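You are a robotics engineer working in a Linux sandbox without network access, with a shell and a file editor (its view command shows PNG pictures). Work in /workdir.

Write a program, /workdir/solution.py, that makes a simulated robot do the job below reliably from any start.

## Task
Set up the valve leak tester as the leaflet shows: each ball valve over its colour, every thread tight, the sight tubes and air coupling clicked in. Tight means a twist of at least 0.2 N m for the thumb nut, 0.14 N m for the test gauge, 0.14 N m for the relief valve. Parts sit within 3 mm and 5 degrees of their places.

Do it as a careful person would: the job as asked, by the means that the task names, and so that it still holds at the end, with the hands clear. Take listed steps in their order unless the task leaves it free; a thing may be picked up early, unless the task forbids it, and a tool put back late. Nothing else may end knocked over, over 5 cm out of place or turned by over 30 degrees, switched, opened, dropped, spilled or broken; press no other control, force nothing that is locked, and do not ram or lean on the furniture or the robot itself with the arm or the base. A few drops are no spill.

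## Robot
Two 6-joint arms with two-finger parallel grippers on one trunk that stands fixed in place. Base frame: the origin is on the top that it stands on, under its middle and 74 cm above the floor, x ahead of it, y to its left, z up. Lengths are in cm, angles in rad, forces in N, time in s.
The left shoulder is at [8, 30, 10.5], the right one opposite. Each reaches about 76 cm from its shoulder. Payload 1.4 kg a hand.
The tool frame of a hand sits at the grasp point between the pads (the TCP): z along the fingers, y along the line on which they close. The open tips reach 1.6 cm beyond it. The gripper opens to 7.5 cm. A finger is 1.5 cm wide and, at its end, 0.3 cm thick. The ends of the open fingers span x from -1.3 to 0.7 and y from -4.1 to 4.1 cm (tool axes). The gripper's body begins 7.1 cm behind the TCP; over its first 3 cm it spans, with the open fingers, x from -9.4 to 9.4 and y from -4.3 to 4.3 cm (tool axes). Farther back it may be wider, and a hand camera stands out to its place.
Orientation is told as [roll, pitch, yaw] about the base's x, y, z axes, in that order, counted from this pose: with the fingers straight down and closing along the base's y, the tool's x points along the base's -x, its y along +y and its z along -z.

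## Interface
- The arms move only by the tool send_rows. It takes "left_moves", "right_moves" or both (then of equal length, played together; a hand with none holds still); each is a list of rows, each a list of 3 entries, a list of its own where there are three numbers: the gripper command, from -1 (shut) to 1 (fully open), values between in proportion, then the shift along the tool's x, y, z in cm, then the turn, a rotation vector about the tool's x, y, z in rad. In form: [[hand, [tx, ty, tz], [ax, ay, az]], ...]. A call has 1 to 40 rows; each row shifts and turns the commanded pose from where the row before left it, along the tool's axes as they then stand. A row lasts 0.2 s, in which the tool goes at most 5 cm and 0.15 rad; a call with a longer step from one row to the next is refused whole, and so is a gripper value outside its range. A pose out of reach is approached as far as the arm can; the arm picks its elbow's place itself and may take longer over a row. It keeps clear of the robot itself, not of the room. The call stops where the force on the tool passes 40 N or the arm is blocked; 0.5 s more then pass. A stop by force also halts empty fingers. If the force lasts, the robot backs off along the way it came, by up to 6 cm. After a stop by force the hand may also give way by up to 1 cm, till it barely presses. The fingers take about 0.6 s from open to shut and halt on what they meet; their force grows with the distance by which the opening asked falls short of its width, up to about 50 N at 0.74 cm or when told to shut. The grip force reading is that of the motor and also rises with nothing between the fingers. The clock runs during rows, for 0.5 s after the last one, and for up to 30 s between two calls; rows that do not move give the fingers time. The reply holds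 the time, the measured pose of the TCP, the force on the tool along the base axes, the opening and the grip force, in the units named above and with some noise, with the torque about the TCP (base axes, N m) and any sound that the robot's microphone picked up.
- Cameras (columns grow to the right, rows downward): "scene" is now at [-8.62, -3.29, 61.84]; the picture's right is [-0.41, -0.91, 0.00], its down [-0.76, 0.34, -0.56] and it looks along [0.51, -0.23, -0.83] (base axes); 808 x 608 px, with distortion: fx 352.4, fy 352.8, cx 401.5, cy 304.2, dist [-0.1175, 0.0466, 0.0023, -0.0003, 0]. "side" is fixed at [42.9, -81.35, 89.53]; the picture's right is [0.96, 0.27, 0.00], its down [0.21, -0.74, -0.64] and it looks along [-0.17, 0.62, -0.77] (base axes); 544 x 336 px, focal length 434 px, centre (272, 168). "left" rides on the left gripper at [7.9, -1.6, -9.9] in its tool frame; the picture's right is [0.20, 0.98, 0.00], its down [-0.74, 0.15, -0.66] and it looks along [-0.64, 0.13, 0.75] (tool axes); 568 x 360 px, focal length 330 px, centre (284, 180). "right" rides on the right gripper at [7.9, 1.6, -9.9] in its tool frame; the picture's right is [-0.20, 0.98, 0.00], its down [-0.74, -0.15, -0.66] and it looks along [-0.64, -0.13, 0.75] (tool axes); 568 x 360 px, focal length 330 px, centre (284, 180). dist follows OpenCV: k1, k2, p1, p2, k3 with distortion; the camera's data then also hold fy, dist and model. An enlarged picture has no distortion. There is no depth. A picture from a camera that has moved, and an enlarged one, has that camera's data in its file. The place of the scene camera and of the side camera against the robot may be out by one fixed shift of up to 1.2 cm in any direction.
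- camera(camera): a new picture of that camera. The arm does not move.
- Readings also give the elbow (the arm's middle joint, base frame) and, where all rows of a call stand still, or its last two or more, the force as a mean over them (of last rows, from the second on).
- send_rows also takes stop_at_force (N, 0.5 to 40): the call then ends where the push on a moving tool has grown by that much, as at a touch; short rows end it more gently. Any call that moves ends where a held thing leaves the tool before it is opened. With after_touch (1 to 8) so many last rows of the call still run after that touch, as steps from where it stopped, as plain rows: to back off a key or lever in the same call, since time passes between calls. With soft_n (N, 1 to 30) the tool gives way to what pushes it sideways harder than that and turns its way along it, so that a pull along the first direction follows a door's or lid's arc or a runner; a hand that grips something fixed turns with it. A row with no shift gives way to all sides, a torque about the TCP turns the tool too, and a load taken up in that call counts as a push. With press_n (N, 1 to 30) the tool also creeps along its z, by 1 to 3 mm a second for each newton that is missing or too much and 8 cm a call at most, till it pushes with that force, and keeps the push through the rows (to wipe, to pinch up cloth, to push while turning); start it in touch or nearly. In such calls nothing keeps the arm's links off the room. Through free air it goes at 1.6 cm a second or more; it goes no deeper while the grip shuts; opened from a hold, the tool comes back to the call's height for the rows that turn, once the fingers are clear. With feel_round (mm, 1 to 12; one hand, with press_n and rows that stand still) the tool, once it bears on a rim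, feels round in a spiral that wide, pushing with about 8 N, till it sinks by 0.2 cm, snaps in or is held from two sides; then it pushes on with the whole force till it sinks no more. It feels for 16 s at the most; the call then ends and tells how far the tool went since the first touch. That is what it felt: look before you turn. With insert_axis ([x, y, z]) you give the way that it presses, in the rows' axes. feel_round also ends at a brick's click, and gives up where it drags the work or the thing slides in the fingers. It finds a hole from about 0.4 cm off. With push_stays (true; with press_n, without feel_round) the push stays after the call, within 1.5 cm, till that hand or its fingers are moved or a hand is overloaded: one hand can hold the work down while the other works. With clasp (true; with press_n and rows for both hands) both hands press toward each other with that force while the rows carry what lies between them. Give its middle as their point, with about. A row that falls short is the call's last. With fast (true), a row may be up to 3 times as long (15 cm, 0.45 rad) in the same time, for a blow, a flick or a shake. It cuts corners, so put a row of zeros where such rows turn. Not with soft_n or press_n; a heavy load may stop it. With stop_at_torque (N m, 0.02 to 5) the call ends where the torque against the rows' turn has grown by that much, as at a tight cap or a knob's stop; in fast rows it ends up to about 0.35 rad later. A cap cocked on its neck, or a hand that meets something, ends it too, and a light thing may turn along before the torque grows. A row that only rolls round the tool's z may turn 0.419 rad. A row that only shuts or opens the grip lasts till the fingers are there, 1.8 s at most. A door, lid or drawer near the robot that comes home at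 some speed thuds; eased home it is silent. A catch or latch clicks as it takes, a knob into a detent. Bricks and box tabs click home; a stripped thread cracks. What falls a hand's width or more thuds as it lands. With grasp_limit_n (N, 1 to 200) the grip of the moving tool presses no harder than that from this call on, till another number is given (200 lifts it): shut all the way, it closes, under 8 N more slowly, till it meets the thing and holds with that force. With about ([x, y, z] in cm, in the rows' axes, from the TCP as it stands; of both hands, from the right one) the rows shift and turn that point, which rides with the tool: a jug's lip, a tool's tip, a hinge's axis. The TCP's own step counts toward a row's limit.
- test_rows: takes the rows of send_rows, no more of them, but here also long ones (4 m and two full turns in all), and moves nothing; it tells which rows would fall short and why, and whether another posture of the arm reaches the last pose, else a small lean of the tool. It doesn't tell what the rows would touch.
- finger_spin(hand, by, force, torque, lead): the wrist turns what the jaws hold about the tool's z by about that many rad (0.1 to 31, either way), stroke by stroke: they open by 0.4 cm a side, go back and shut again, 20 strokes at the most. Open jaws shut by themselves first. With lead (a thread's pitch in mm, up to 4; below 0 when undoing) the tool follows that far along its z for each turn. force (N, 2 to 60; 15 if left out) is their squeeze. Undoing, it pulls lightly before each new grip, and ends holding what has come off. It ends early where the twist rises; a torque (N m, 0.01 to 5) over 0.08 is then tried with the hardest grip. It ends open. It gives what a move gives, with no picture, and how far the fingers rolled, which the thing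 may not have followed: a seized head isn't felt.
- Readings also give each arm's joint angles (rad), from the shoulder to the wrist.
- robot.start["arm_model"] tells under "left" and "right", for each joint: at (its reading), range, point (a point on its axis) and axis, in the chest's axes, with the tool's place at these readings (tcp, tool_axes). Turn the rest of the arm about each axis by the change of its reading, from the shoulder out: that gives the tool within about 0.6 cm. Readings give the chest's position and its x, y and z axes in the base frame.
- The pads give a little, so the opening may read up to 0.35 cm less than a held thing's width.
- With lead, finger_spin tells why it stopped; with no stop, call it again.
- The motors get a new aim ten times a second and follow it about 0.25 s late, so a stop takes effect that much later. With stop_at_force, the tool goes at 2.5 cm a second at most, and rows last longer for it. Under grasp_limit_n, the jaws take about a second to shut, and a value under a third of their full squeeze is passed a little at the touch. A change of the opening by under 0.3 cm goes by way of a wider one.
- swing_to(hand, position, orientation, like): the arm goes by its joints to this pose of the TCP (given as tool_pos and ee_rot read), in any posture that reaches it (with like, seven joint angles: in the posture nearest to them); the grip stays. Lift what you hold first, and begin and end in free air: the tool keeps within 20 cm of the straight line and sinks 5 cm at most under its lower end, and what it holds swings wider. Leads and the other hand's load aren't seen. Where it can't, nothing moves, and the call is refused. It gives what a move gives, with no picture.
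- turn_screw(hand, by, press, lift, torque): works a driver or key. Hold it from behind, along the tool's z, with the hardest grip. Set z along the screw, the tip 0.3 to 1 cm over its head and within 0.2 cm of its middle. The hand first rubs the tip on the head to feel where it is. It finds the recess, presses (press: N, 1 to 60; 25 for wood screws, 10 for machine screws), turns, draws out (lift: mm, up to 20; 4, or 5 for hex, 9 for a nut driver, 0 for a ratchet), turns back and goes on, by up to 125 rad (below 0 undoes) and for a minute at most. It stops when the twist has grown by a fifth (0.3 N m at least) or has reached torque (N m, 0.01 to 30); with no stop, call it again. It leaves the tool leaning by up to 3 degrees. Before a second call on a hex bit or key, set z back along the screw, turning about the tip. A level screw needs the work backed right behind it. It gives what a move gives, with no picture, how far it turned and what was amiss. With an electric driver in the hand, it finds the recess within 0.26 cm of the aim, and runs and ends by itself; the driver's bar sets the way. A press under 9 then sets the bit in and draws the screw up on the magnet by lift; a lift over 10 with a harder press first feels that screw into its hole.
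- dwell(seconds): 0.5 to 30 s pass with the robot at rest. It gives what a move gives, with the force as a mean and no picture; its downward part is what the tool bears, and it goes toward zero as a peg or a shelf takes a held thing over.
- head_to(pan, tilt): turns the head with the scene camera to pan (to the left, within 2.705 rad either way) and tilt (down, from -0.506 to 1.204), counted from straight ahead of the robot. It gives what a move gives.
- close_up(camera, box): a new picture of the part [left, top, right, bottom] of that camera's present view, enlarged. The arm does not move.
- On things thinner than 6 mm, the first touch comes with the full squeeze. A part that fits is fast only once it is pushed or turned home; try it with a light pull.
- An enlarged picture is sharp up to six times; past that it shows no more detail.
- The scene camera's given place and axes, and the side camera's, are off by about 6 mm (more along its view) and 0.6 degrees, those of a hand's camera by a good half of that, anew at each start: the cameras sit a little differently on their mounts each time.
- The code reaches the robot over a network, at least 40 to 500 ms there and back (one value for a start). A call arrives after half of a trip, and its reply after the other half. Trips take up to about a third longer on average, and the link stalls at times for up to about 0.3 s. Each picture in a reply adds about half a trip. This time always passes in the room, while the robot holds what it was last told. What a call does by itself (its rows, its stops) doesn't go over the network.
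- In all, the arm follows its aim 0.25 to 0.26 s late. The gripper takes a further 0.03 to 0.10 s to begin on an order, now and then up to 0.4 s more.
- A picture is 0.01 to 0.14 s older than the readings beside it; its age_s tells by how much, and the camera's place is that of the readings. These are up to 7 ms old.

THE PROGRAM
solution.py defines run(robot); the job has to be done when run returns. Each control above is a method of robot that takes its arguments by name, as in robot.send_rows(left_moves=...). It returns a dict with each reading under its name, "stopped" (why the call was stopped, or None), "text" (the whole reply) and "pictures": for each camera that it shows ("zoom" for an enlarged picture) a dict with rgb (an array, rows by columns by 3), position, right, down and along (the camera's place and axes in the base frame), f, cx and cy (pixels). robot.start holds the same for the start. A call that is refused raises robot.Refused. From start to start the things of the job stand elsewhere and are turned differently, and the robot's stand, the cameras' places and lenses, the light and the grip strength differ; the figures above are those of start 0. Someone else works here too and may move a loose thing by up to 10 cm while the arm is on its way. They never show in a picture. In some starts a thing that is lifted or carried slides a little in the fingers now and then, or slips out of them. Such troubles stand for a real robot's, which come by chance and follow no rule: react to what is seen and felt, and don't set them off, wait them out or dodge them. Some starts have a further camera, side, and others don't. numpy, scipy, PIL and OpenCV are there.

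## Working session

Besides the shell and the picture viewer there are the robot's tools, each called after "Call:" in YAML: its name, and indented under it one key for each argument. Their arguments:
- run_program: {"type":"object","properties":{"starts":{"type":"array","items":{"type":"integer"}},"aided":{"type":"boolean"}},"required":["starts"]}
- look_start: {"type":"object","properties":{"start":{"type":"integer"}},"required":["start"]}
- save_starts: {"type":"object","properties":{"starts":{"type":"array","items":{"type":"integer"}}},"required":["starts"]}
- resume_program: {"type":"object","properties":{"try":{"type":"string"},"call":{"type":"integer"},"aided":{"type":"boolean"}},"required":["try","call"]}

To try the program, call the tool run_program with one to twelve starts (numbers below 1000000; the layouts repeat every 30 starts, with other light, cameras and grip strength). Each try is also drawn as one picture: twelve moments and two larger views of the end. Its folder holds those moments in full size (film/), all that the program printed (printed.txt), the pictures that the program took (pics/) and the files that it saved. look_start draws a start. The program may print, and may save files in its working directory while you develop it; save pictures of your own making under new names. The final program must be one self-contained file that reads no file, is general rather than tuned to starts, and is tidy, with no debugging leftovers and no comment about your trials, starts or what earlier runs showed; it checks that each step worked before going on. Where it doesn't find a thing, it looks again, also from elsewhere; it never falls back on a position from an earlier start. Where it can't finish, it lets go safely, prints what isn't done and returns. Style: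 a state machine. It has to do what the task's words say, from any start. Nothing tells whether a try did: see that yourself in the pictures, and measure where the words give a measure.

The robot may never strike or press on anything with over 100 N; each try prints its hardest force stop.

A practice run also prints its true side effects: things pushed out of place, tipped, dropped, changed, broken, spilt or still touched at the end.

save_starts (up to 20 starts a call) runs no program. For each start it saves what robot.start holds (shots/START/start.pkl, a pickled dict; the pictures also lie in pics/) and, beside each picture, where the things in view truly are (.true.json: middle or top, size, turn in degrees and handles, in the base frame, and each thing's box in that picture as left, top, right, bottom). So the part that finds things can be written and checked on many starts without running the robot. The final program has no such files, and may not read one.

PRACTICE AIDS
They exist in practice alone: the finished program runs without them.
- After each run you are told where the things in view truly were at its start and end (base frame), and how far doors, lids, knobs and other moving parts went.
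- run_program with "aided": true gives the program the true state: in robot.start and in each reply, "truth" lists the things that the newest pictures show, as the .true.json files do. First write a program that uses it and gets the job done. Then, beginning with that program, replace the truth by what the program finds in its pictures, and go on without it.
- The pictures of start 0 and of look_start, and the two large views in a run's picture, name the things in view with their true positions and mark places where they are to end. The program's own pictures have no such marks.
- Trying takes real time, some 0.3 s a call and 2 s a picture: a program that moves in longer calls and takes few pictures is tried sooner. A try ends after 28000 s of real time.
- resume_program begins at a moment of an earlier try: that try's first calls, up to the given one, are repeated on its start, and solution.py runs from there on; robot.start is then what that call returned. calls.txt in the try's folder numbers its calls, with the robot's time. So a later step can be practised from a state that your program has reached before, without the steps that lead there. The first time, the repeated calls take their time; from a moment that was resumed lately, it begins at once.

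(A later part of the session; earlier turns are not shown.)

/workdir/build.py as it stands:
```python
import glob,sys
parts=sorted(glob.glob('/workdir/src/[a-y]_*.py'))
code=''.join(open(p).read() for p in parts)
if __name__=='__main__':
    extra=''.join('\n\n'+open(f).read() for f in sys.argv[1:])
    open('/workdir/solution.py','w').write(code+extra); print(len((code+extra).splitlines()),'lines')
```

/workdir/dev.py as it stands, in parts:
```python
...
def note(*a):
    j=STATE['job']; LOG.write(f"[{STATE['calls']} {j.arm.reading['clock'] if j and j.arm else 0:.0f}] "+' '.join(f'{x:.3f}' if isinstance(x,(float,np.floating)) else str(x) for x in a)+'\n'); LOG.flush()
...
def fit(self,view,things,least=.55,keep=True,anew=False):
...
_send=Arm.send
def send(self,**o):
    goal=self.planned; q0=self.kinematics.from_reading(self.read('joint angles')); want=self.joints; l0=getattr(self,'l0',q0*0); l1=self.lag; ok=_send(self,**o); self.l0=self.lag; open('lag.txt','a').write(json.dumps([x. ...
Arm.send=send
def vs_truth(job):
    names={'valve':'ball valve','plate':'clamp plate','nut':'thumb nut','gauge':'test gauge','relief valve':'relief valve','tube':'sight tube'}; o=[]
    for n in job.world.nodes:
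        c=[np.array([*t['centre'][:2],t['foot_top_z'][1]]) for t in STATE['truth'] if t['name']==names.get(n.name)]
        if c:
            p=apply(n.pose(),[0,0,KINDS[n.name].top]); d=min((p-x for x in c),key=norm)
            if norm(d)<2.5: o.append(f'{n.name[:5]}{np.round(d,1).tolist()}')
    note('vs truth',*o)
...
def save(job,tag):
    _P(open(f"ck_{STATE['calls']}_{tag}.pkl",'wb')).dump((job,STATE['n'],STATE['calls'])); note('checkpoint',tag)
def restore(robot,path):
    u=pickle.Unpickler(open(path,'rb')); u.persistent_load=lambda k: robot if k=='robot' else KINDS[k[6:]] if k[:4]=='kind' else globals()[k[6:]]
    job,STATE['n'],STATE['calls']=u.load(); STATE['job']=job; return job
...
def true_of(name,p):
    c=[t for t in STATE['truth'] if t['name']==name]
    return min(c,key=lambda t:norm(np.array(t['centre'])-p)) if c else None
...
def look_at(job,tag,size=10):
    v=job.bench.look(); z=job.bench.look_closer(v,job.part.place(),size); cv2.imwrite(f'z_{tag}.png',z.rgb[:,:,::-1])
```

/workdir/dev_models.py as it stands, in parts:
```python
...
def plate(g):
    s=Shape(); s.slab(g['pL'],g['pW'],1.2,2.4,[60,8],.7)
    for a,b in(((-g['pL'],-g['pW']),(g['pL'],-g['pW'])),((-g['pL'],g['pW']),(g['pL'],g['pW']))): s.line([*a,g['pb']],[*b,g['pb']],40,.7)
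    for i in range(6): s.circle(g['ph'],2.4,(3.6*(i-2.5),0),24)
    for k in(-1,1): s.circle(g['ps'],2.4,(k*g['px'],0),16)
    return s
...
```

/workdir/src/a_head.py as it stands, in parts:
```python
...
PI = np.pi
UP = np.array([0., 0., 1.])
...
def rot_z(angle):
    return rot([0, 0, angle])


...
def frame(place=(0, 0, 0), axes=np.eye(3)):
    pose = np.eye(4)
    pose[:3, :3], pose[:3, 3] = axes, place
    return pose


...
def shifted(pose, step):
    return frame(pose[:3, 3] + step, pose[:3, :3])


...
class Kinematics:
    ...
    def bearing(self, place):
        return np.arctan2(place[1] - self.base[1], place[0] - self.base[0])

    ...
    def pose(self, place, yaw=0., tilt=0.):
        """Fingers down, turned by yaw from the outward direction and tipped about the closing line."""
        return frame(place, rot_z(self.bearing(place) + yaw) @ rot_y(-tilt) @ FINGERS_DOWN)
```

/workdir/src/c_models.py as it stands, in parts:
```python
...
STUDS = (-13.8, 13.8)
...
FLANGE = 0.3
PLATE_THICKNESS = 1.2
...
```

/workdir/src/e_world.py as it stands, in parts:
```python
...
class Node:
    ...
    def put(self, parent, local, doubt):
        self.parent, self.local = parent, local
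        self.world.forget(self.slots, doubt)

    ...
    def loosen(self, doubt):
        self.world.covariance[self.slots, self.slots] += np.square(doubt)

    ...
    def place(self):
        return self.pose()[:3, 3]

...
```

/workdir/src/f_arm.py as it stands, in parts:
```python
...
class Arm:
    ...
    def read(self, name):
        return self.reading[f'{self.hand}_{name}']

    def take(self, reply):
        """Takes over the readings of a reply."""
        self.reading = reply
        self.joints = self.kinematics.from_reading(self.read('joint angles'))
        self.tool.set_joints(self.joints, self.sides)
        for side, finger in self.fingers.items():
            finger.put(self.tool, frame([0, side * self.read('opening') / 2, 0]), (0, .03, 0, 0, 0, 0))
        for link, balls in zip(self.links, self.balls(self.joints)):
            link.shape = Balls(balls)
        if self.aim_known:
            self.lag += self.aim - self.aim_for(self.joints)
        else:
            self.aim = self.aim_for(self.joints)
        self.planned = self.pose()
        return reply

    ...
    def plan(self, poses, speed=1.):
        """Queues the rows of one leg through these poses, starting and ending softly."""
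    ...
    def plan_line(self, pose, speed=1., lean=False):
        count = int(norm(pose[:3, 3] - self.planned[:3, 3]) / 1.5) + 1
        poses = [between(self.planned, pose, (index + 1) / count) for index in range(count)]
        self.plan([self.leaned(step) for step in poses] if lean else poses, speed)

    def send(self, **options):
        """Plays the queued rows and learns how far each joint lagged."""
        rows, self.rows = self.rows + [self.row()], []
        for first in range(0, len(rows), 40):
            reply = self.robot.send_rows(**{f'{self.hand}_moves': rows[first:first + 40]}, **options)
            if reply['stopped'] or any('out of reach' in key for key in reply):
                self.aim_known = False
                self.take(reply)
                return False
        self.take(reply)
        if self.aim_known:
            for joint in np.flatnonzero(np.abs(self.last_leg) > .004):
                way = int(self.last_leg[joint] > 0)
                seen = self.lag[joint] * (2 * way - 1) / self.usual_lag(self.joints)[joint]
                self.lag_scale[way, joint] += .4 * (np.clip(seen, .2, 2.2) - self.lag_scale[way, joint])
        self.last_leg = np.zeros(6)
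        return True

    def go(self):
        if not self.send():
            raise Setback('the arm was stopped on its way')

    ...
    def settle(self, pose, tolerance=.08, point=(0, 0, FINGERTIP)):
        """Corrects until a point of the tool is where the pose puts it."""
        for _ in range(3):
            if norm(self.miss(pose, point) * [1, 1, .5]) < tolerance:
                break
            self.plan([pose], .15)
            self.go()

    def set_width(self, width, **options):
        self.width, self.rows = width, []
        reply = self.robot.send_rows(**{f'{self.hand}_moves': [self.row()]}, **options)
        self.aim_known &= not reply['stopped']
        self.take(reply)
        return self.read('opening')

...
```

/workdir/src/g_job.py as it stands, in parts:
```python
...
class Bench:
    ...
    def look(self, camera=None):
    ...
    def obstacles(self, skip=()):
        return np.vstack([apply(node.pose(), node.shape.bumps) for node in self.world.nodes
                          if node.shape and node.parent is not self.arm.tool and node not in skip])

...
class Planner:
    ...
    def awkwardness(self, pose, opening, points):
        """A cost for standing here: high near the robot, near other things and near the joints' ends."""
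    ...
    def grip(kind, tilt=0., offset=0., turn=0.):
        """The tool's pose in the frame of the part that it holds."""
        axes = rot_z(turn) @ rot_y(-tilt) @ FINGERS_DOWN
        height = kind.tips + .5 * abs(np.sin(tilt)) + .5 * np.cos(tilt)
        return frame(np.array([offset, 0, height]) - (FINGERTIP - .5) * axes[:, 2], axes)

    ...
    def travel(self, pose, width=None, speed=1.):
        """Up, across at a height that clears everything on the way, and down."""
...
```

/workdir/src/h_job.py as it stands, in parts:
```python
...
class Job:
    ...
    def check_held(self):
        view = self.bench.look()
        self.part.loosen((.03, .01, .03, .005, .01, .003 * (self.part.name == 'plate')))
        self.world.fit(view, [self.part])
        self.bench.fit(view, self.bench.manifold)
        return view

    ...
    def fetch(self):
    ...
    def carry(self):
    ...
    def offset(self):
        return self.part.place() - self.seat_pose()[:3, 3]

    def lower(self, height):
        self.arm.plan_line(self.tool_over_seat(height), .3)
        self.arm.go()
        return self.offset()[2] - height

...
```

View /workdir/tmp/m.jpg

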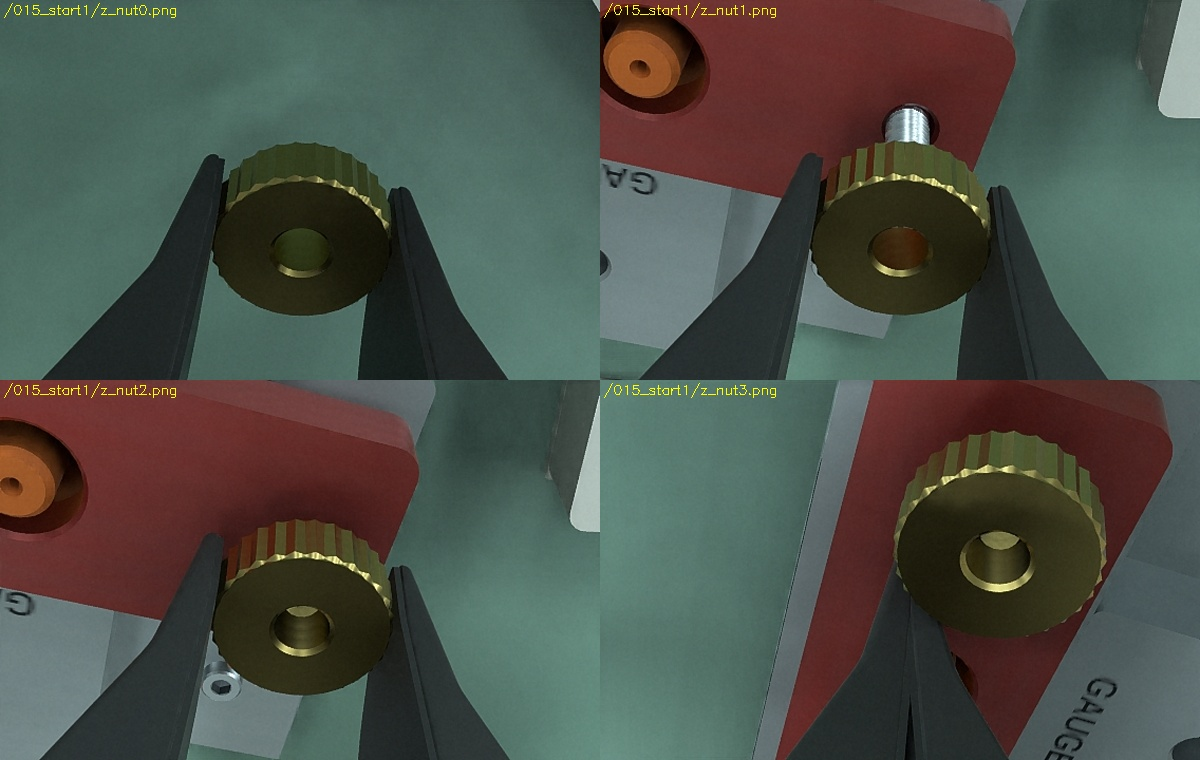

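```bash
cd /workdir; cat > exp4.py <<'E'
def spun(job,yaw,height=None):
    axis=job.part.place(); k=job.arm.kinematics
    return frame(axis,rot_z(k.bearing(axis)+yaw))@job.planner.grip(job.part.kind)
def yaw_now(job):
    x=-job.arm.pose()[:3,0]; return (np.arctan2(x[1],x[0])-job.arm.kinematics.bearing(job.part.place())+PI)%(2*PI)-PI
def swing(job,a,b,speed=1):
    n=int(abs(b-a)/.1)+1
    job.arm.plan([spun(job,y) for y in np.linspace(a,b,n+1)[1:]],speed); return job.arm.send()
@guarded
def run(robot):
    job=restore(robot,'/workdir/runs/015_start1/ck_179_nutdown.pkl'); b=job.bench; arm=job.arm; part=job.part
    arm.set_width(part.kind.opening); part.put(b.manifold,frame(job.seat)@frame([0,0,.62]),(.03,.03,.1,.01,.01,0))
    note([(round(y,1),round(job.planner.awkwardness(spun(job,y),4.2,b.obstacles([part])),1)) for y in np.arange(-2.4,2.5,.2)])
    y=yaw_now(job); hi,lo=1.6,-1.6
    for k in range(14):
        swing(job,y,hi); v=b.look(); part.loosen((0,0,.1,0,0,0)); b.fit(v,b.manifold); note('nut',part.local[:3,3],true_of('thumb nut',part.place()))
        arm.settle(spun(job,hi),.2)
        arm.set_width(0,grasp_limit_n=15)
        if k in (8,): save(job,f'stroke{k}')
        ys=np.linspace(hi,lo,5)
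        for a,c in zip(ys,ys[1:]):
            swing(job,a,c)
            if k>=8: b.look(); note('nut',true_of('thumb nut',part.place()))
        arm.set_width(part.kind.opening); y=lo
    look_at(job,'nut3'); save(job,'spun')
E
python3 build.py dev.py exp4.py
```

```text
1610 lines
```

Call:
resume_program:
  try: "015_start1"
  call: 179
  aided: true

```text
start 1: the program ran to its end; ended at 577 s after 151 calls; force stops 0; side effects: tester plate is still touched; picture: runs/016_start1/film.png
truly, at the start (base frame, cm): ball valve middle [17.1, 58.0, 2.3], turned -166.0 degrees; ball valve middle [20.4, 63.5, 2.3], turned -166.0 degrees; ball valve middle [22.7, 54.6, 2.3], turned -166.0 degrees; ball valve middle [16.0, 62.4, 2.3], turned -166.0 degrees; ball valve middle [21.5, 59.1, 2.3], turned -166.0 degrees; ball valve middle [18.2, 53.5, 2.3], turned -166.0 degrees; clamp plate middle [41.5, 36.0, 1.8], turned -83.0 degrees; thumb nut middle [29.1, 58.5, 0.8], turned 159.0 degrees; sight tube middle [20.9, 10.2, 3.8], turned -154.0 degrees; sight tube middle [23.0, 6.0, 3.8], turned -154.0 degrees; sight tube middle [25.0, 1.9, 3.8], turned -154.0 degrees; sight tube middle [25.1, 12.2, 3.8], turned -154.0 degrees; sight tube middle [27.1, 8.0, 3.8], turned -154.0 degrees; sight tube middle [29.1, 3.9, 3.8], turned -154.0 degrees; test gauge middle [40.7, 3.8, 2.6], turned -61.0 degrees; relief valve middle [38.2, 8.2, 2.7], turned -61.0 degrees
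truly, at the end (base frame, cm): ball valve middle [25.7, 43.0, 2.8], turned 170.0 degrees; ball valve middle [25.7, 39.4, 2.8], turned 152.0 degrees; ball valve middle [25.7, 32.2, 2.8], turned 144.0 degrees; ball valve middle [25.7, 35.8, 2.8], turned 126.0 degrees; ball valve middle [25.7, 28.6, 2.8], turned 128.0 degrees; ball valve middle [25.7, 25.0, 2.8], turned 126.0 degrees; clamp plate middle [25.7, 34.0, 4.1], turned -90.0 degrees; thumb nut middle [25.7, 47.8, 4.9], turned 101.0 degrees; thumb nut middle [41.0, 55.9, 0.8], turned 152.0 degrees; sight tube middle [20.9, 10.2, 3.8], turned -154.0 degrees; sight tube middle [23.0, 6.0, 3.8], turned -154.0 degrees; sight tube middle [25.0, 1.9, 3.8], turned -154.0 degrees; sight tube middle [25.1, 12.2, 3.8], turned -154.0 degrees; sight tube middle [27.1, 8.0, 3.8], turned -154.0 degrees; sight tube middle [29.1, 3.9, 3.8], turned -154.0 degrees; test gauge middle [40.7, 3.8, 2.6], turned -61.0 degrees
```

```bash
cd /workdir; cut -c1-230 runs/016_start1/log.txt | grep -v " fit " | sed -e "s/'name': 'thumb nut', //; s/'size': \[2.7, 2.7, 1.5\], //; s/send_rows//; s/'foot_top_z'//; s/'centre'//" | awk 'NR<32 || NR>135' | cut -c1-150 | head -150
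```

```text
[180 260]    1  t 261.500 F [0.3, -0.8, 0.4] M [0.01, -0.07, 0.01] o 4.210 0.000
[180 262] [(np.float64(-2.4), inf), (np.float64(-2.2), inf), (np.float64(-2.0), 0), (np.float64(-1.8), 0), (np.float64(-1.6), 0), (np.float64(-1.4), 0
[181 262]    22  t 266.700 F [1.5, 2.0, -0.1] M [0.01, 0.04, -0.05] o 4.210 0.100
[181 267]    miss [-0.11  0.25  0.  ] deg [ 0.1 -0.2  0.2] lag [ -4 -12   4   3  -5  18] at [25.2 47.9  7.1]
[182 267] nut [-13.812   0.001   2.168] {: [25.7, 47.8, 5.8], 'yaw': 109.0, 'tilt': 0, : [5.0, 6.5]}
[183 267]    1 {'grasp_limit_n': 15} t 269.100 F [0.3, -0.3, 0.2] M [-0.02, -0.02, -0.01] o 2.680 13.900
[184 269]    11  t 272.000 F [-2.3, -2.1, 0.0] M [0.07, -0.09, 0.08] o 2.660 14.100
[184 272]    miss [ 0.01  0.26 -0.1 ] deg [0.4 0.3 0.2] lag [-12   4 -13  18   4  -7] at [25.3 47.9  7. ]
[185 272]    10  t 274.700 F [-1.2, -0.4, 0.0] M [0.1, 0.06, 0.06] o 2.660 13.500
[185 275]    miss [ 0.17  0.14 -0.1 ] deg [ 0.1 -0.3  0.1] lag [-13   5 -14  23  -2  -6] at [25.5 47.8  7. ]
[186 275]    10  t 277.400 F [1.5, 1.4, 0.2] M [-0.19, -0.04, 0.06] o 2.660 13.100
[186 277]    miss [ 0.21  0.05 -0.15] deg [ 0.4 -0.2  0.2] lag [ -9 -15   1  10   8 -14] at [25.5 47.7  7. ]
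[187 277]    10  t 280.000 F [2.0, 2.3, 0.1] M [-0.03, -0.04, 0.07] o 2.660 13.500
[187 280]    miss [ 0.18 -0.08 -0.1 ] deg [-0.2 -0.5 -0. ] lag [-11 -11   0   6   0  -9] at [25.5 47.6  7. ]
[188 280]    1  t 281.100 F [2.7, 1.5, 0.7] M [-0.02, -0.01, 0.03] o 4.180 0.100
[189 281]    29  t 287.600 F [1.8, 2.1, 0.0] M [0.04, 0.02, -0.01] o 4.180 0.000
[189 288]    miss [ 0.15  0.06 -0.  ] deg [ 0.  -0.7  0.6] lag [ 1 -8 -2  7 -3  7] at [25.4 47.7  7.1]
[190 288] nut [-13.815  -0.001   2.124] {: [25.7, 47.8, 5.7], 'yaw': -77.0, 'tilt': 0, : [5.0, 6.5]}
[191 288]    1 {'grasp_limit_n': 15} t 290.000 F [2.0, 1.4, 0.8] M [-0.02, 0.08, -0.02] o 2.660 15.100
[192 290]    11  t 292.900 F [-2.8, -1.7, 0.0] M [-0.01, -0.09, 0.06] o 2.660 15.100
[192 293]    miss [-0.    0.06 -0.08] deg [ 0.2  0.2 -0.1] lag [ -9   7 -18  18   6  -9] at [25.3 47.7  7. ]
[193 293]    10  t 295.600 F [-1.9, -0.2, -0.6] M [-0.02, -0.07, 0.07] o 2.660 14.900
[193 296]    miss [ 0.11  0.07 -0.09] deg [-0.1 -0.  -0.3] lag [ -9   3 -13  18  -3  -5] at [25.4 47.7  7. ]
[194 296]    10  t 298.200 F [2.4, 1.1, -0.5] M [0.15, 0.05, 0.09] o 2.660 15.000
[194 298]    miss [ 0.05  0.08 -0.09] deg [-0.  -0.2  0.2] lag [-13 -14   2   3  12  -8] at [25.3 47.7  7. ]
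[195 298]    10  t 300.900 F [2.8, 2.5, 1.4] M [-0.21, 0.16, 0.08] o 2.660 14.700
[195 301]    miss [ 0.06  0.05 -0.07] deg [ 0.2 -0.2 -0.4] lag [-10  -9  -2   6   9  -1] at [25.3 47.7  7. ]
[196 301]    1  t 301.900 F [2.5, 1.9, 0.4] M [-0.08, 0.03, 0.01] o 4.180 0.000
[197 302]    29  t 308.500 F [2.6, 0.9, 1.2] M [-0.03, 0.03, -0.02] o 4.180 0.100
[197 308]    miss [0.15 0.05 0.01] deg [-0.  -0.6 -0. ] lag [ 1 -9  1  6 -3 15] at [25.4 47.7  7.1]
[198 308] nut [-13.818  -0.002   2.049] {: [25.7, 47.8, 5.7], 'yaw': 99.0, 'tilt': 0, : [4.9, 6.4]}
[264 465]    miss [ 0.09  0.   -0.24] deg [ 0.2 -0.6 -0.2] lag [ -6  -5 -12  18  13  -6] at [25.3 47.7  6.4]
[265 465] nut {: [25.7, 47.8, 5.2], 'yaw': 140.0, 'tilt': 0, : [4.4, 5.9]}
[266 465]    10  t 468.400 F [1.4, 2.2, 1.4] M [-0.03, -0.01, 0.03] o 2.700 10.300
[266 468]    miss [ 0.05  0.01 -0.28] deg [ 0.2 -0.2 -0.3] lag [ -4  -6 -10  15   9  -5] at [25.3 47.7  6.3]
[267 468] nut {: [25.7, 47.8, 5.2], 'yaw': 96.0, 'tilt': 0, : [4.4, 5.9]}
[268 468]    1  t 469.800 F [2.0, 0.8, -0.1] M [-0.06, 0.02, 0.03] o 4.100 0.000
[269 470]    29  t 476.300 F [1.5, 1.1, -0.1] M [0.01, 0.02, -0.06] o 4.100 0.100
[269 476]    miss [ 0.21 -0.04 -0.3 ] deg [ 0.1 -0.6  0.4] lag [  5  -6 -12  19  -4   3] at [25.4 47.7  6.3]
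[270 476] nut [-13.835  -0.012   1.569] {: [25.7, 47.8, 5.2], 'yaw': 96.0, 'tilt': 0, : [4.4, 5.9]}
[271 476]    4  t 478.200 F [-0.4, -1.2, -1.3] M [0.02, -0.03, 0.02] o 4.100 0.000
[271 478]    miss [ 0.16  0.3  -0.01] deg [ 0.7 -0.4 -0.3] lag [  3   2 -29  29   8  -2] at [25.4 48.   6.5]
[272 478]    4  t 479.700 F [-0.4, 0.6, -0.1] M [0.02, 0.0, -0.01] o 4.100 0.000
[272 480]    miss [0.43 0.21 0.11] deg [ 0.6 -0.7 -0.1] lag [ -1   0 -17  29  -8   4] at [25.7 47.9  6.7]
[273 480]    4  t 481.100 F [1.5, 0.6, 0.6] M [-0.02, -0.03, 0.02] o 4.100 0.200
[273 481]    miss [-0.13 -0.07 -0.22] deg [-0.1  0.1 -0.3] lag [ 2 -3 -6 25  8  1] at [25.1 47.6  6.3]
[274 481]    1 {'grasp_limit_n': 15} t 483.100 F [0.9, 1.4, 0.9] M [-0.08, 0.08, -0.02] o 2.720 16.500
[275 483]    10  t 485.700 F [-2.4, -1.1, -4.2] M [0.0, -0.03, 0.14] o 2.700 15.500
[275 486]    miss [ 0.05  0.19 -0.31] deg [0.4 0.  0.3] lag [ -6  -1 -37  35 -13 -10] at [25.3 47.9  6.2]
[276 486] nut {: [25.7, 47.8, 5.1], 'yaw': 53.0, 'tilt': 0, : [4.4, 5.9]}
[277 486]    10  t 488.700 F [-2.0, -1.0, -4.2] M [0.09, -0.05, 0.09] o 2.700 15.200
[277 489]    miss [ 0.2   0.14 -0.31] deg [ 0.2 -0.5  0.5] lag [ -8   0 -38  39  -3 -12] at [25.4 47.8  6.2]
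[278 489] nut {: [25.7, 47.8, 5.1], 'yaw': 8.0, 'tilt': 0, : [4.4, 5.9]}
[279 489]    10  t 491.700 F [1.4, 2.0, -0.5] M [-0.1, 0.0, 0.1] o 2.680 14.000
[279 492]    miss [ 0.25 -0.   -0.4 ] deg [ 0.2 -0.3 -0.1] lag [ -2 -12  -7  19  10 -12] at [25.5 47.7  6.2]
[280 492] nut {: [25.7, 47.8, 5.1], 'yaw': -37.0, 'tilt': 0, : [4.4, 5.9]}
[281 492]    10  t 494.700 F [2.3, 2.0, 0.1] M [-0.03, -0.08, 0.05] o 2.660 13.300
[281 495]    miss [ 0.22 -0.16 -0.36] deg [-0.2 -0.6 -0.3] lag [ -1  -8 -10  18  17  -9] at [25.5 47.5  6.2]
[282 495] nut {: [25.7, 47.8, 5.1], 'yaw': -82.0, 'tilt': 0, : [4.3, 5.8]}
[283 495]    1  t 496.100 F [2.3, 1.3, -0.5] M [-0.07, 0.02, 0.03] o 4.180 0.000
[284 496]    29  t 502.600 F [1.9, 2.2, 0.4] M [-0.05, 0.04, -0.04] o 4.180 0.000
[284 503]    miss [ 0.17 -0.   -0.34] deg [ 0.1 -0.7 -0.2] lag [  2  -8 -12  22  -3  10] at [25.4 47.7  6.2]
[285 503] nut [-13.836  -0.013   1.5  ] {: [25.7, 47.8, 5.1], 'yaw': -82.0, 'tilt': 0, : [4.3, 5.8]}
[286 503]    5  t 504.900 F [-1.0, -1.8, -1.7] M [-0.01, -0.03, 0.01] o 4.180 0.100
[286 505]    miss [0.29 0.2  0.02] deg [ 0.7 -0.4 -0.1] lag [  0   3 -29  31   8   4] at [25.5 47.9  6.5]
[287 505]    4  t 506.300 F [0.0, 0.7, 0.1] M [0.06, 0.02, -0.01] o 4.180 0.100
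[287 506]    miss [ 0.22  0.05 -0.  ] deg [ 0.1 -0.7 -0.4] lag [  3   3 -16  30  -3  -3] at [25.5 47.7  6.5]
[288 506]    4  t 507.800 F [-1.3, -1.5, -0.2] M [-0.01, -0.05, -0.03] o 4.180 0.000
[288 508]    miss [0.3  0.16 0.09] deg [ 0.5 -0.4 -0.1] lag [  0   3 -27  28   9   4] at [25.5 47.8  6.6]
[289 508]    1 {'grasp_limit_n': 15} t 509.600 F [-2.2, -0.8, 0.0] M [0.05, -0.1, -0.02] o 2.700 14.500
[290 510]    10  t 512.300 F [-3.2, -2.5, 0.2] M [0.01, -0.05, 0.08] o 2.690 14.800
[290 512]    miss [0.1  0.19 0.09] deg [ 0.4 -0.2 -0.1] lag [ -5   4 -27  23 -10  -9] at [25.3 47.9  6.6]
[291 512] nut {: [25.7, 47.8, 5.1], 'yaw': -127.0, 'tilt': 0, : [4.3, 5.8]}
[292 512]    10  t 515.400 F [-0.5, -0.4, -1.1] M [0.12, 0.1, 0.05] o 2.680 13.500
[292 515]    miss [0.2  0.13 0.04] deg [ 0.2 -0.4  0. ] lag [ -5   3 -25  25  -4 -10] at [25.4 47.8  6.5]
[293 515] nut {: [25.7, 47.8, 5.1], 'yaw': -171.0, 'tilt': 0, : [4.3, 5.8]}
[294 515]    10  t 518.400 F [1.8, 1.7, 3.4] M [-0.02, 0.06, 0.07] o 2.660 12.800
[294 518]    miss [ 0.17  0.02 -0.05] deg [ 0.2 -0.5  0.2] lag [ -4  -7   0   7  11 -13] at [25.4 47.7  6.4]
[295 518] nut {: [25.7, 47.8, 5.0], 'yaw': 145.0, 'tilt': 0, : [4.3, 5.8]}
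[296 518]    10  t 521.400 F [2.3, 1.1, 2.8] M [-0.16, 0.1, 0.07] o 2.660 13.500
[296 521]    miss [ 0.15 -0.06 -0.05] deg [ 0.2 -0.4 -0.2] lag [ -1  -3  -3   8  10 -11] at [25.4 47.6  6.4]
[297 521] nut {: [25.7, 47.8, 5.0], 'yaw': 100.0, 'tilt': 0, : [4.3, 5.8]}
[298 521]    1  t 522.900 F [1.0, 1.1, 1.1] M [-0.08, 0.0, 0.05] o 4.180 0.000
[299 523]    29  t 529.400 F [1.7, 2.3, 2.0] M [0.0, 0.07, -0.03] o 4.180 0.000
[299 529]    miss [ 0.28  0.27 -0.29] deg [ 0.5 -0.7 -0.3] lag [  2 -11  -4  24  -8  12] at [25.5 48.   6.2]
[300 529] nut [-13.839  -0.014   1.437] {: [25.7, 47.8, 5.0], 'yaw': 100.0, 'tilt': 0, : [4.3, 5.8]}
[301 529]    5  t 531.500 F [-0.1, 0.5, -1.6] M [0.0, -0.07, -0.03] o 4.180 0.200
[301 532]    miss [0.29 0.17 0.01] deg [ 0.6 -0.5 -0.1] lag [  1  -7 -29  32   8   5] at [25.5 47.9  6.4]
[302 532]    4  t 532.900 F [-1.2, -1.2, -0.9] M [0.03, 0.02, 0.06] o 4.180 0.100
[302 533]    miss [0.25 0.21 0.07] deg [ 0.6 -0.5 -0.2] lag [  4   4 -27  31  -1  -8] at [25.5 47.9  6.5]
[303 533]    4  t 534.400 F [0.2, 0.3, 0.8] M [0.03, -0.05, -0.04] o 4.180 0.000
[303 534]    miss [-0.12 -0.07 -0.27] deg [0.  0.1 0.2] lag [  3   4 -10  30   6   5] at [25.1 47.6  6.1]
[304 534]    1 {'grasp_limit_n': 15} t 536.200 F [0.3, 0.6, 1.6] M [-0.06, 0.04, -0.04] o 2.690 14.300
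[305 536]    10  t 538.900 F [-1.3, -1.6, -3.6] M [-0.01, 0.14, 0.1] o 2.660 13.500
[305 539]    miss [ 0.08  0.11 -0.23] deg [ 0.1 -0.2  0.4] lag [ -7   1 -36  33  -7 -15] at [25.3 47.8  6.2]
[306 539] nut {: [25.7, 47.8, 5.0], 'yaw': 57.0, 'tilt': 0, : [4.3, 5.8]}
[307 539]    10  t 541.900 F [-3.2, -1.2, -3.6] M [0.04, -0.03, 0.08] o 2.660 13.000
[307 542]    miss [ 0.14  0.1  -0.24] deg [ 0.2 -0.1 -0.2] lag [ -3  -1 -34  32   6 -11] at [25.4 47.8  6.2]
[308 542] nut {: [25.7, 47.8, 5.0], 'yaw': 11.0, 'tilt': 0, : [4.2, 5.7]}
[309 542]    10  t 544.800 F [2.8, 2.5, 1.2] M [-0.06, 0.13, 0.08] o 2.660 13.100
[309 545]    miss [ 0.15 -0.01 -0.35] deg [-0.  -0.6  0.1] lag [ -6  -8 -10  19   0 -11] at [25.4 47.7  6.1]
[310 545] nut {: [25.7, 47.8, 5.0], 'yaw': -34.0, 'tilt': 0, : [4.2, 5.7]}
[311 545]    10  t 547.800 F [2.7, 1.6, 2.3] M [-0.14, 0.1, 0.09] o 2.660 13.100
[311 548]    miss [ 0.14 -0.07 -0.34] deg [-0.1 -0.3 -0.2] lag [ -3  -9  -8  15  13 -10] at [25.4 47.6  6.1]
[312 548] nut {: [25.7, 47.8, 5.0], 'yaw': -79.0, 'tilt': 0, : [4.2, 5.7]}
[313 548]    1  t 549.100 F [1.6, 1.3, 1.9] M [-0.13, 0.03, 0.09] o 4.180 0.000
[314 549]    29  t 555.700 F [0.7, 1.7, 0.6] M [-0.02, -0.01, -0.03] o 4.180 0.100
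[314 556]    miss [ 0.32  0.15 -0.27] deg [ 0.3 -0.7 -0.3] lag [  5 -13  -4  21  -5  11] at [25.5 47.8  6.2]
[315 556] nut [-13.841  -0.016   1.369] {: [25.7, 47.8, 5.0], 'yaw': -79.0, 'tilt': 0, : [4.2, 5.7]}
[316 556]    5  t 557.800 F [1.3, -0.4, -0.5] M [-0.01, -0.07, 0.01] o 4.180 0.000
[316 558]    miss [0.26 0.28 0.03] deg [ 0.8 -0.6  0.1] lag [  5  -6 -32  36   8   6] at [25.5 48.   6.4]
[317 558]    5  t 559.400 F [-1.5, -2.5, -0.5] M [0.03, -0.04, -0.02] o 4.180 0.100
[317 559]    miss [0.16 0.24 0.1 ] deg [ 0.6 -0.5 -0.4] lag [  3   5 -28  30   2  -4] at [25.4 47.9  6.5]
[318 559]    4  t 560.900 F [-0.3, 2.2, 3.5] M [-0.08, 0.0, -0.08] o 4.180 0.100
[318 561]    miss [ 0.01 -0.25 -0.26] deg [-0.1 -0.  -0. ] lag [  0   7 -12  30  -3   4] at [25.3 47.5  6.1]
[319 561]    1 {'grasp_limit_n': 15} t 562.900 F [0.4, 1.7, 3.4] M [-0.03, 0.0, -0.02] o 2.690 9.100
[320 563]    10  t 565.600 F [-1.0, -1.3, -2.7] M [-0.05, 0.09, 0.07] o 2.660 16.400
[320 566]    miss [ 0.09  0.07 -0.23] deg [ 0.5 -0.   0.4] lag [ -2   5 -39  34   3 -20] at [25.3 47.8  6.1]
[321 566] nut {: [25.7, 47.8, 5.0], 'yaw': -122.0, 'tilt': 0, : [4.2, 5.7]}
[322 566]    10  t 568.600 F [-1.5, -2.2, -3.1] M [0.07, -0.04, 0.09] o 2.660 16.300
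[322 569]    miss [ 0.11  0.02 -0.27] deg [-0.  -0.2 -0.1] lag [ -3   1 -36  31  -4 -12] at [25.3 47.7  6.1]
[323 569] nut {: [25.7, 47.8, 4.9], 'yaw': -168.0, 'tilt': 0, : [4.2, 5.7]}
[324 569]    10  t 571.600 F [1.3, 0.9, 1.1] M [0.14, -0.07, 0.07] o 2.660 16.100
[324 572]    miss [ 0.1  -0.02 -0.3 ] deg [ 0.1 -0.6  0.7] lag [ -6  -8 -11  19  13 -23] at [25.3 47.7  6.1]
[325 572] nut {: [25.7, 47.8, 4.9], 'yaw': 148.0, 'tilt': 0, : [4.2, 5.7]}
[326 572]    10  t 574.700 F [1.9, 1.7, 1.2] M [0.08, -0.1, 0.1] o 2.660 15.700
[326 575]    miss [ 0.07 -0.08 -0.33] deg [-0.  -0.2 -0.1] lag [ -2 -10  -9  14  11 -15] at [25.3 47.6  6. ]
[327 575] nut {: [25.7, 47.8, 4.9], 'yaw': 101.0, 'tilt': 0, : [4.2, 5.7]}
[328 575]    1  t 576.100 F [3.0, 1.0, 1.5] M [-0.06, -0.01, 0.11] o 4.160 0.000
[330 576] checkpoint spun
```

View /workdir/runs/016_start1/z_nut3.png

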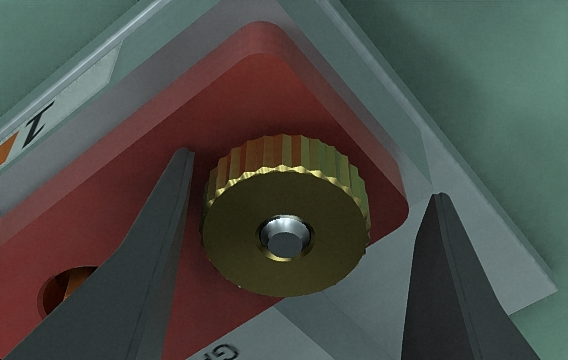

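```bash
cd /workdir; python3 - <<'E'
import re
p='src/f_arm.py'; s=open(p).read()
s=s.replace('''    def send(self, **options):
        """Plays the queued rows and learns how far each joint lagged."""''','''    def send(self, free=True, **options):
        """Plays the queued rows; from a move through free air it learns how far each joint lags."""''')
s=s.replace('''        if self.aim_known:
            for joint in np.flatnonzero(np.abs(self.last_leg)''','''        if self.aim_known and free:
            for joint in np.flatnonzero(np.abs(self.last_leg)''')
s=s.replace('''    def go(self):
        if not self.send():''','''    def go(self, free=True):
        if not self.send(free):''')
open(p,'w').write(s)
p='dev.py'; s=open(p).read()
s=s.replace("def send(self,**o):","def send(self,*a,**o):").replace("ok=_send(self,**o)","ok=_send(self,*a,**o)")
open(p,'w').write(s)
E
cat > exp_spin.py <<'E'
def spun(job,yaw):
    axis=job.part.place(); k=job.arm.kinematics
    return frame(axis+.1*UP,rot_z(k.bearing(axis)+yaw))@job.planner.grip(job.part.kind)
def yaw_now(job):
    x=-job.arm.pose()[:3,0]; return (np.arctan2(x[1],x[0])-job.arm.kinematics.bearing(job.part.place())+PI)%(2*PI)-PI
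def swing(job,a,b,speed=1,free=True,**o):
    n=int(abs(b-a)/.1)+1
    job.arm.plan([spun(job,y) for y in np.linspace(a,b,n+1)[1:]],speed); return job.arm.send(free,**o)
def tr(job):
    t=true_of({'nut':'thumb nut','gauge':'test gauge','relief valve':'relief valve','tube':'sight tube'}.get(job.part.name,''),job.part.place()); p=true_of('clamp plate',job.part.place())
    return (t and (t['centre'],t['yaw'],t['tilt'],t['foot_top_z']), p and (p['centre'][2],p['foot_top_z']))
def see(job):
    b=job.bench; v=b.look(); job.part.loosen((0,0,.1,0,0,0)); b.fit(v,b.manifold); note('PART',job.part.local[:3,3],b.plate.local[2,3],tr(job))
def run_down(job,goal,hi=1.8,lo=-1.8,force=15):
    arm=job.arm; part=job.part
    while True:
        swing(job,yaw_now(job),hi); see(job)
        left=(part.local[2,3]-goal)/.125*2*PI
        if left<.3: break
        arm.set_width(0,grasp_limit_n=force); swing(job,hi,max(lo,hi-left),1,False); arm.set_width(part.kind.opening)
def put_on(job,hs):
    part=job.part; job.fetch(); job.carry(); note('off',job.offset())
    for h in hs:
        m=job.lower(h); job.check_held(); note('off',job.offset(),tr(job))
        if m>.3: break
    job.arm.set_width(part.kind.opening); part.put(job.bench.manifold,frame(job.seat)@frame([0,0,job.offset()[2]]),(.03,.03,.1,.01,.01,0))
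def leave(job):
    arm=job.arm; arm.plan_line(shifted(arm.pose(),3*UP),.6,lean=True); arm.go()
def visit(job,part,yaw):
    job.part=part; job.planner.travel(shifted(spun(job,yaw),2.5*UP),part.kind.opening); see(job); job.arm.plan_line(spun(job,yaw),.5); job.arm.go()
E
cat > exp4.py <<'E'
@guarded
def run(robot):
    job=restore(robot,'/workdir/runs/015_start1/ck_179_nutdown.pkl'); b=job.bench; arm=job.arm; part=job.part
    arm.set_width(part.kind.opening); part.put(b.manifold,frame(job.seat)@frame([0,0,.62]),(.03,.03,.1,.01,.01,0))
    run_down(job,1.52); leave(job)
    job.part=b.nuts[1]; job.seat=[STUDS[1],0,FLANGE+PLATE_THICKNESS]
    put_on(job,(1.2,.4)); run_down(job,1.54); save(job,'both')
    for k in range(3):
        arm.set_width(0,grasp_limit_n=15)
        ys=np.linspace(1.8,-1.8,13)
        for a,c in zip(ys,ys[1:]):
            swing(job,a,c,.6,False); b.look(); note('nut',round(np.degrees(c)),tr(job))
        arm.set_width(part.kind.opening); swing(job,-1.8,1.8); see(job)
E
python3 build.py dev.py exp_spin.py exp4.py
cat > lg.sh <<'E'
#!/bin/bash
# compact log view: lg.sh run [from]
cut -c1-260 /workdir/runs/$1*/log.txt | sed -e "s/np.float64//g; s/send_rows//; s/ t [0-9.]* F/ F/; s/grasp_limit_n/lim/" | awk -v f=${2:-0} '{n=substr($1,2)+0; if (n>=f || $1 !~ /^\[/) print}'
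E
chmod +x lg.sh
```

```text
1630 lines
```

Call:
resume_program:
  try: "015_start1"
  call: 179
  aided: true

```text
start 1: the program ran to its end; ended at 772 s after 209 calls; force stops 0; side effects: none; picture: runs/017_start1/film.png
truly, at the start (base frame, cm): ball valve middle [17.1, 58.0, 2.3], turned -166.0 degrees; ball valve middle [20.4, 63.5, 2.3], turned -166.0 degrees; ball valve middle [22.7, 54.6, 2.3], turned -166.0 degrees; ball valve middle [16.0, 62.4, 2.3], turned -166.0 degrees; ball valve middle [21.5, 59.1, 2.3], turned -166.0 degrees; ball valve middle [18.2, 53.5, 2.3], turned -166.0 degrees; clamp plate middle [41.5, 36.0, 1.8], turned -83.0 degrees; thumb nut middle [29.1, 58.5, 0.8], turned 159.0 degrees; sight tube middle [20.9, 10.2, 3.8], turned -154.0 degrees; sight tube middle [23.0, 6.0, 3.8], turned -154.0 degrees; sight tube middle [25.0, 1.9, 3.8], turned -154.0 degrees; sight tube middle [25.1, 12.2, 3.8], turned -154.0 degrees; sight tube middle [27.1, 8.0, 3.8], turned -154.0 degrees; sight tube middle [29.1, 3.9, 3.8], turned -154.0 degrees; test gauge middle [40.7, 3.8, 2.6], turned -61.0 degrees; relief valve middle [38.2, 8.2, 2.7], turned -61.0 degrees
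truly, at the end (base frame, cm): ball valve middle [25.7, 43.0, 2.8], turned 169.0 degrees; ball valve middle [25.7, 39.4, 2.8], turned 152.0 degrees; ball valve middle [25.7, 32.2, 2.8], turned 144.0 degrees; ball valve middle [25.7, 35.8, 2.8], turned 126.0 degrees; ball valve middle [25.7, 28.6, 2.8], turned 128.0 degrees; ball valve middle [25.7, 25.0, 2.8], turned 126.0 degrees; clamp plate middle [25.7, 34.0, 3.7], turned -90.0 degrees; thumb nut middle [25.7, 47.8, 5.1], turned -64.0 degrees; thumb nut middle [25.7, 20.2, 5.0], turned -73.0 degrees; sight tube middle [20.9, 10.2, 3.8], turned -154.0 degrees; sight tube middle [23.0, 6.0, 3.8], turned -154.0 degrees; sight tube middle [25.0, 1.9, 3.8], turned -154.0 degrees; sight tube middle [25.1, 12.2, 3.8], turned -154.0 degrees; sight tube middle [27.1, 8.0, 3.8], turned -154.0 degrees; sight tube middle [29.1, 3.9, 3.8], turned -154.0 degrees; test gauge middle [40.7, 3.8, 2.6], turned -61.0 degrees
```

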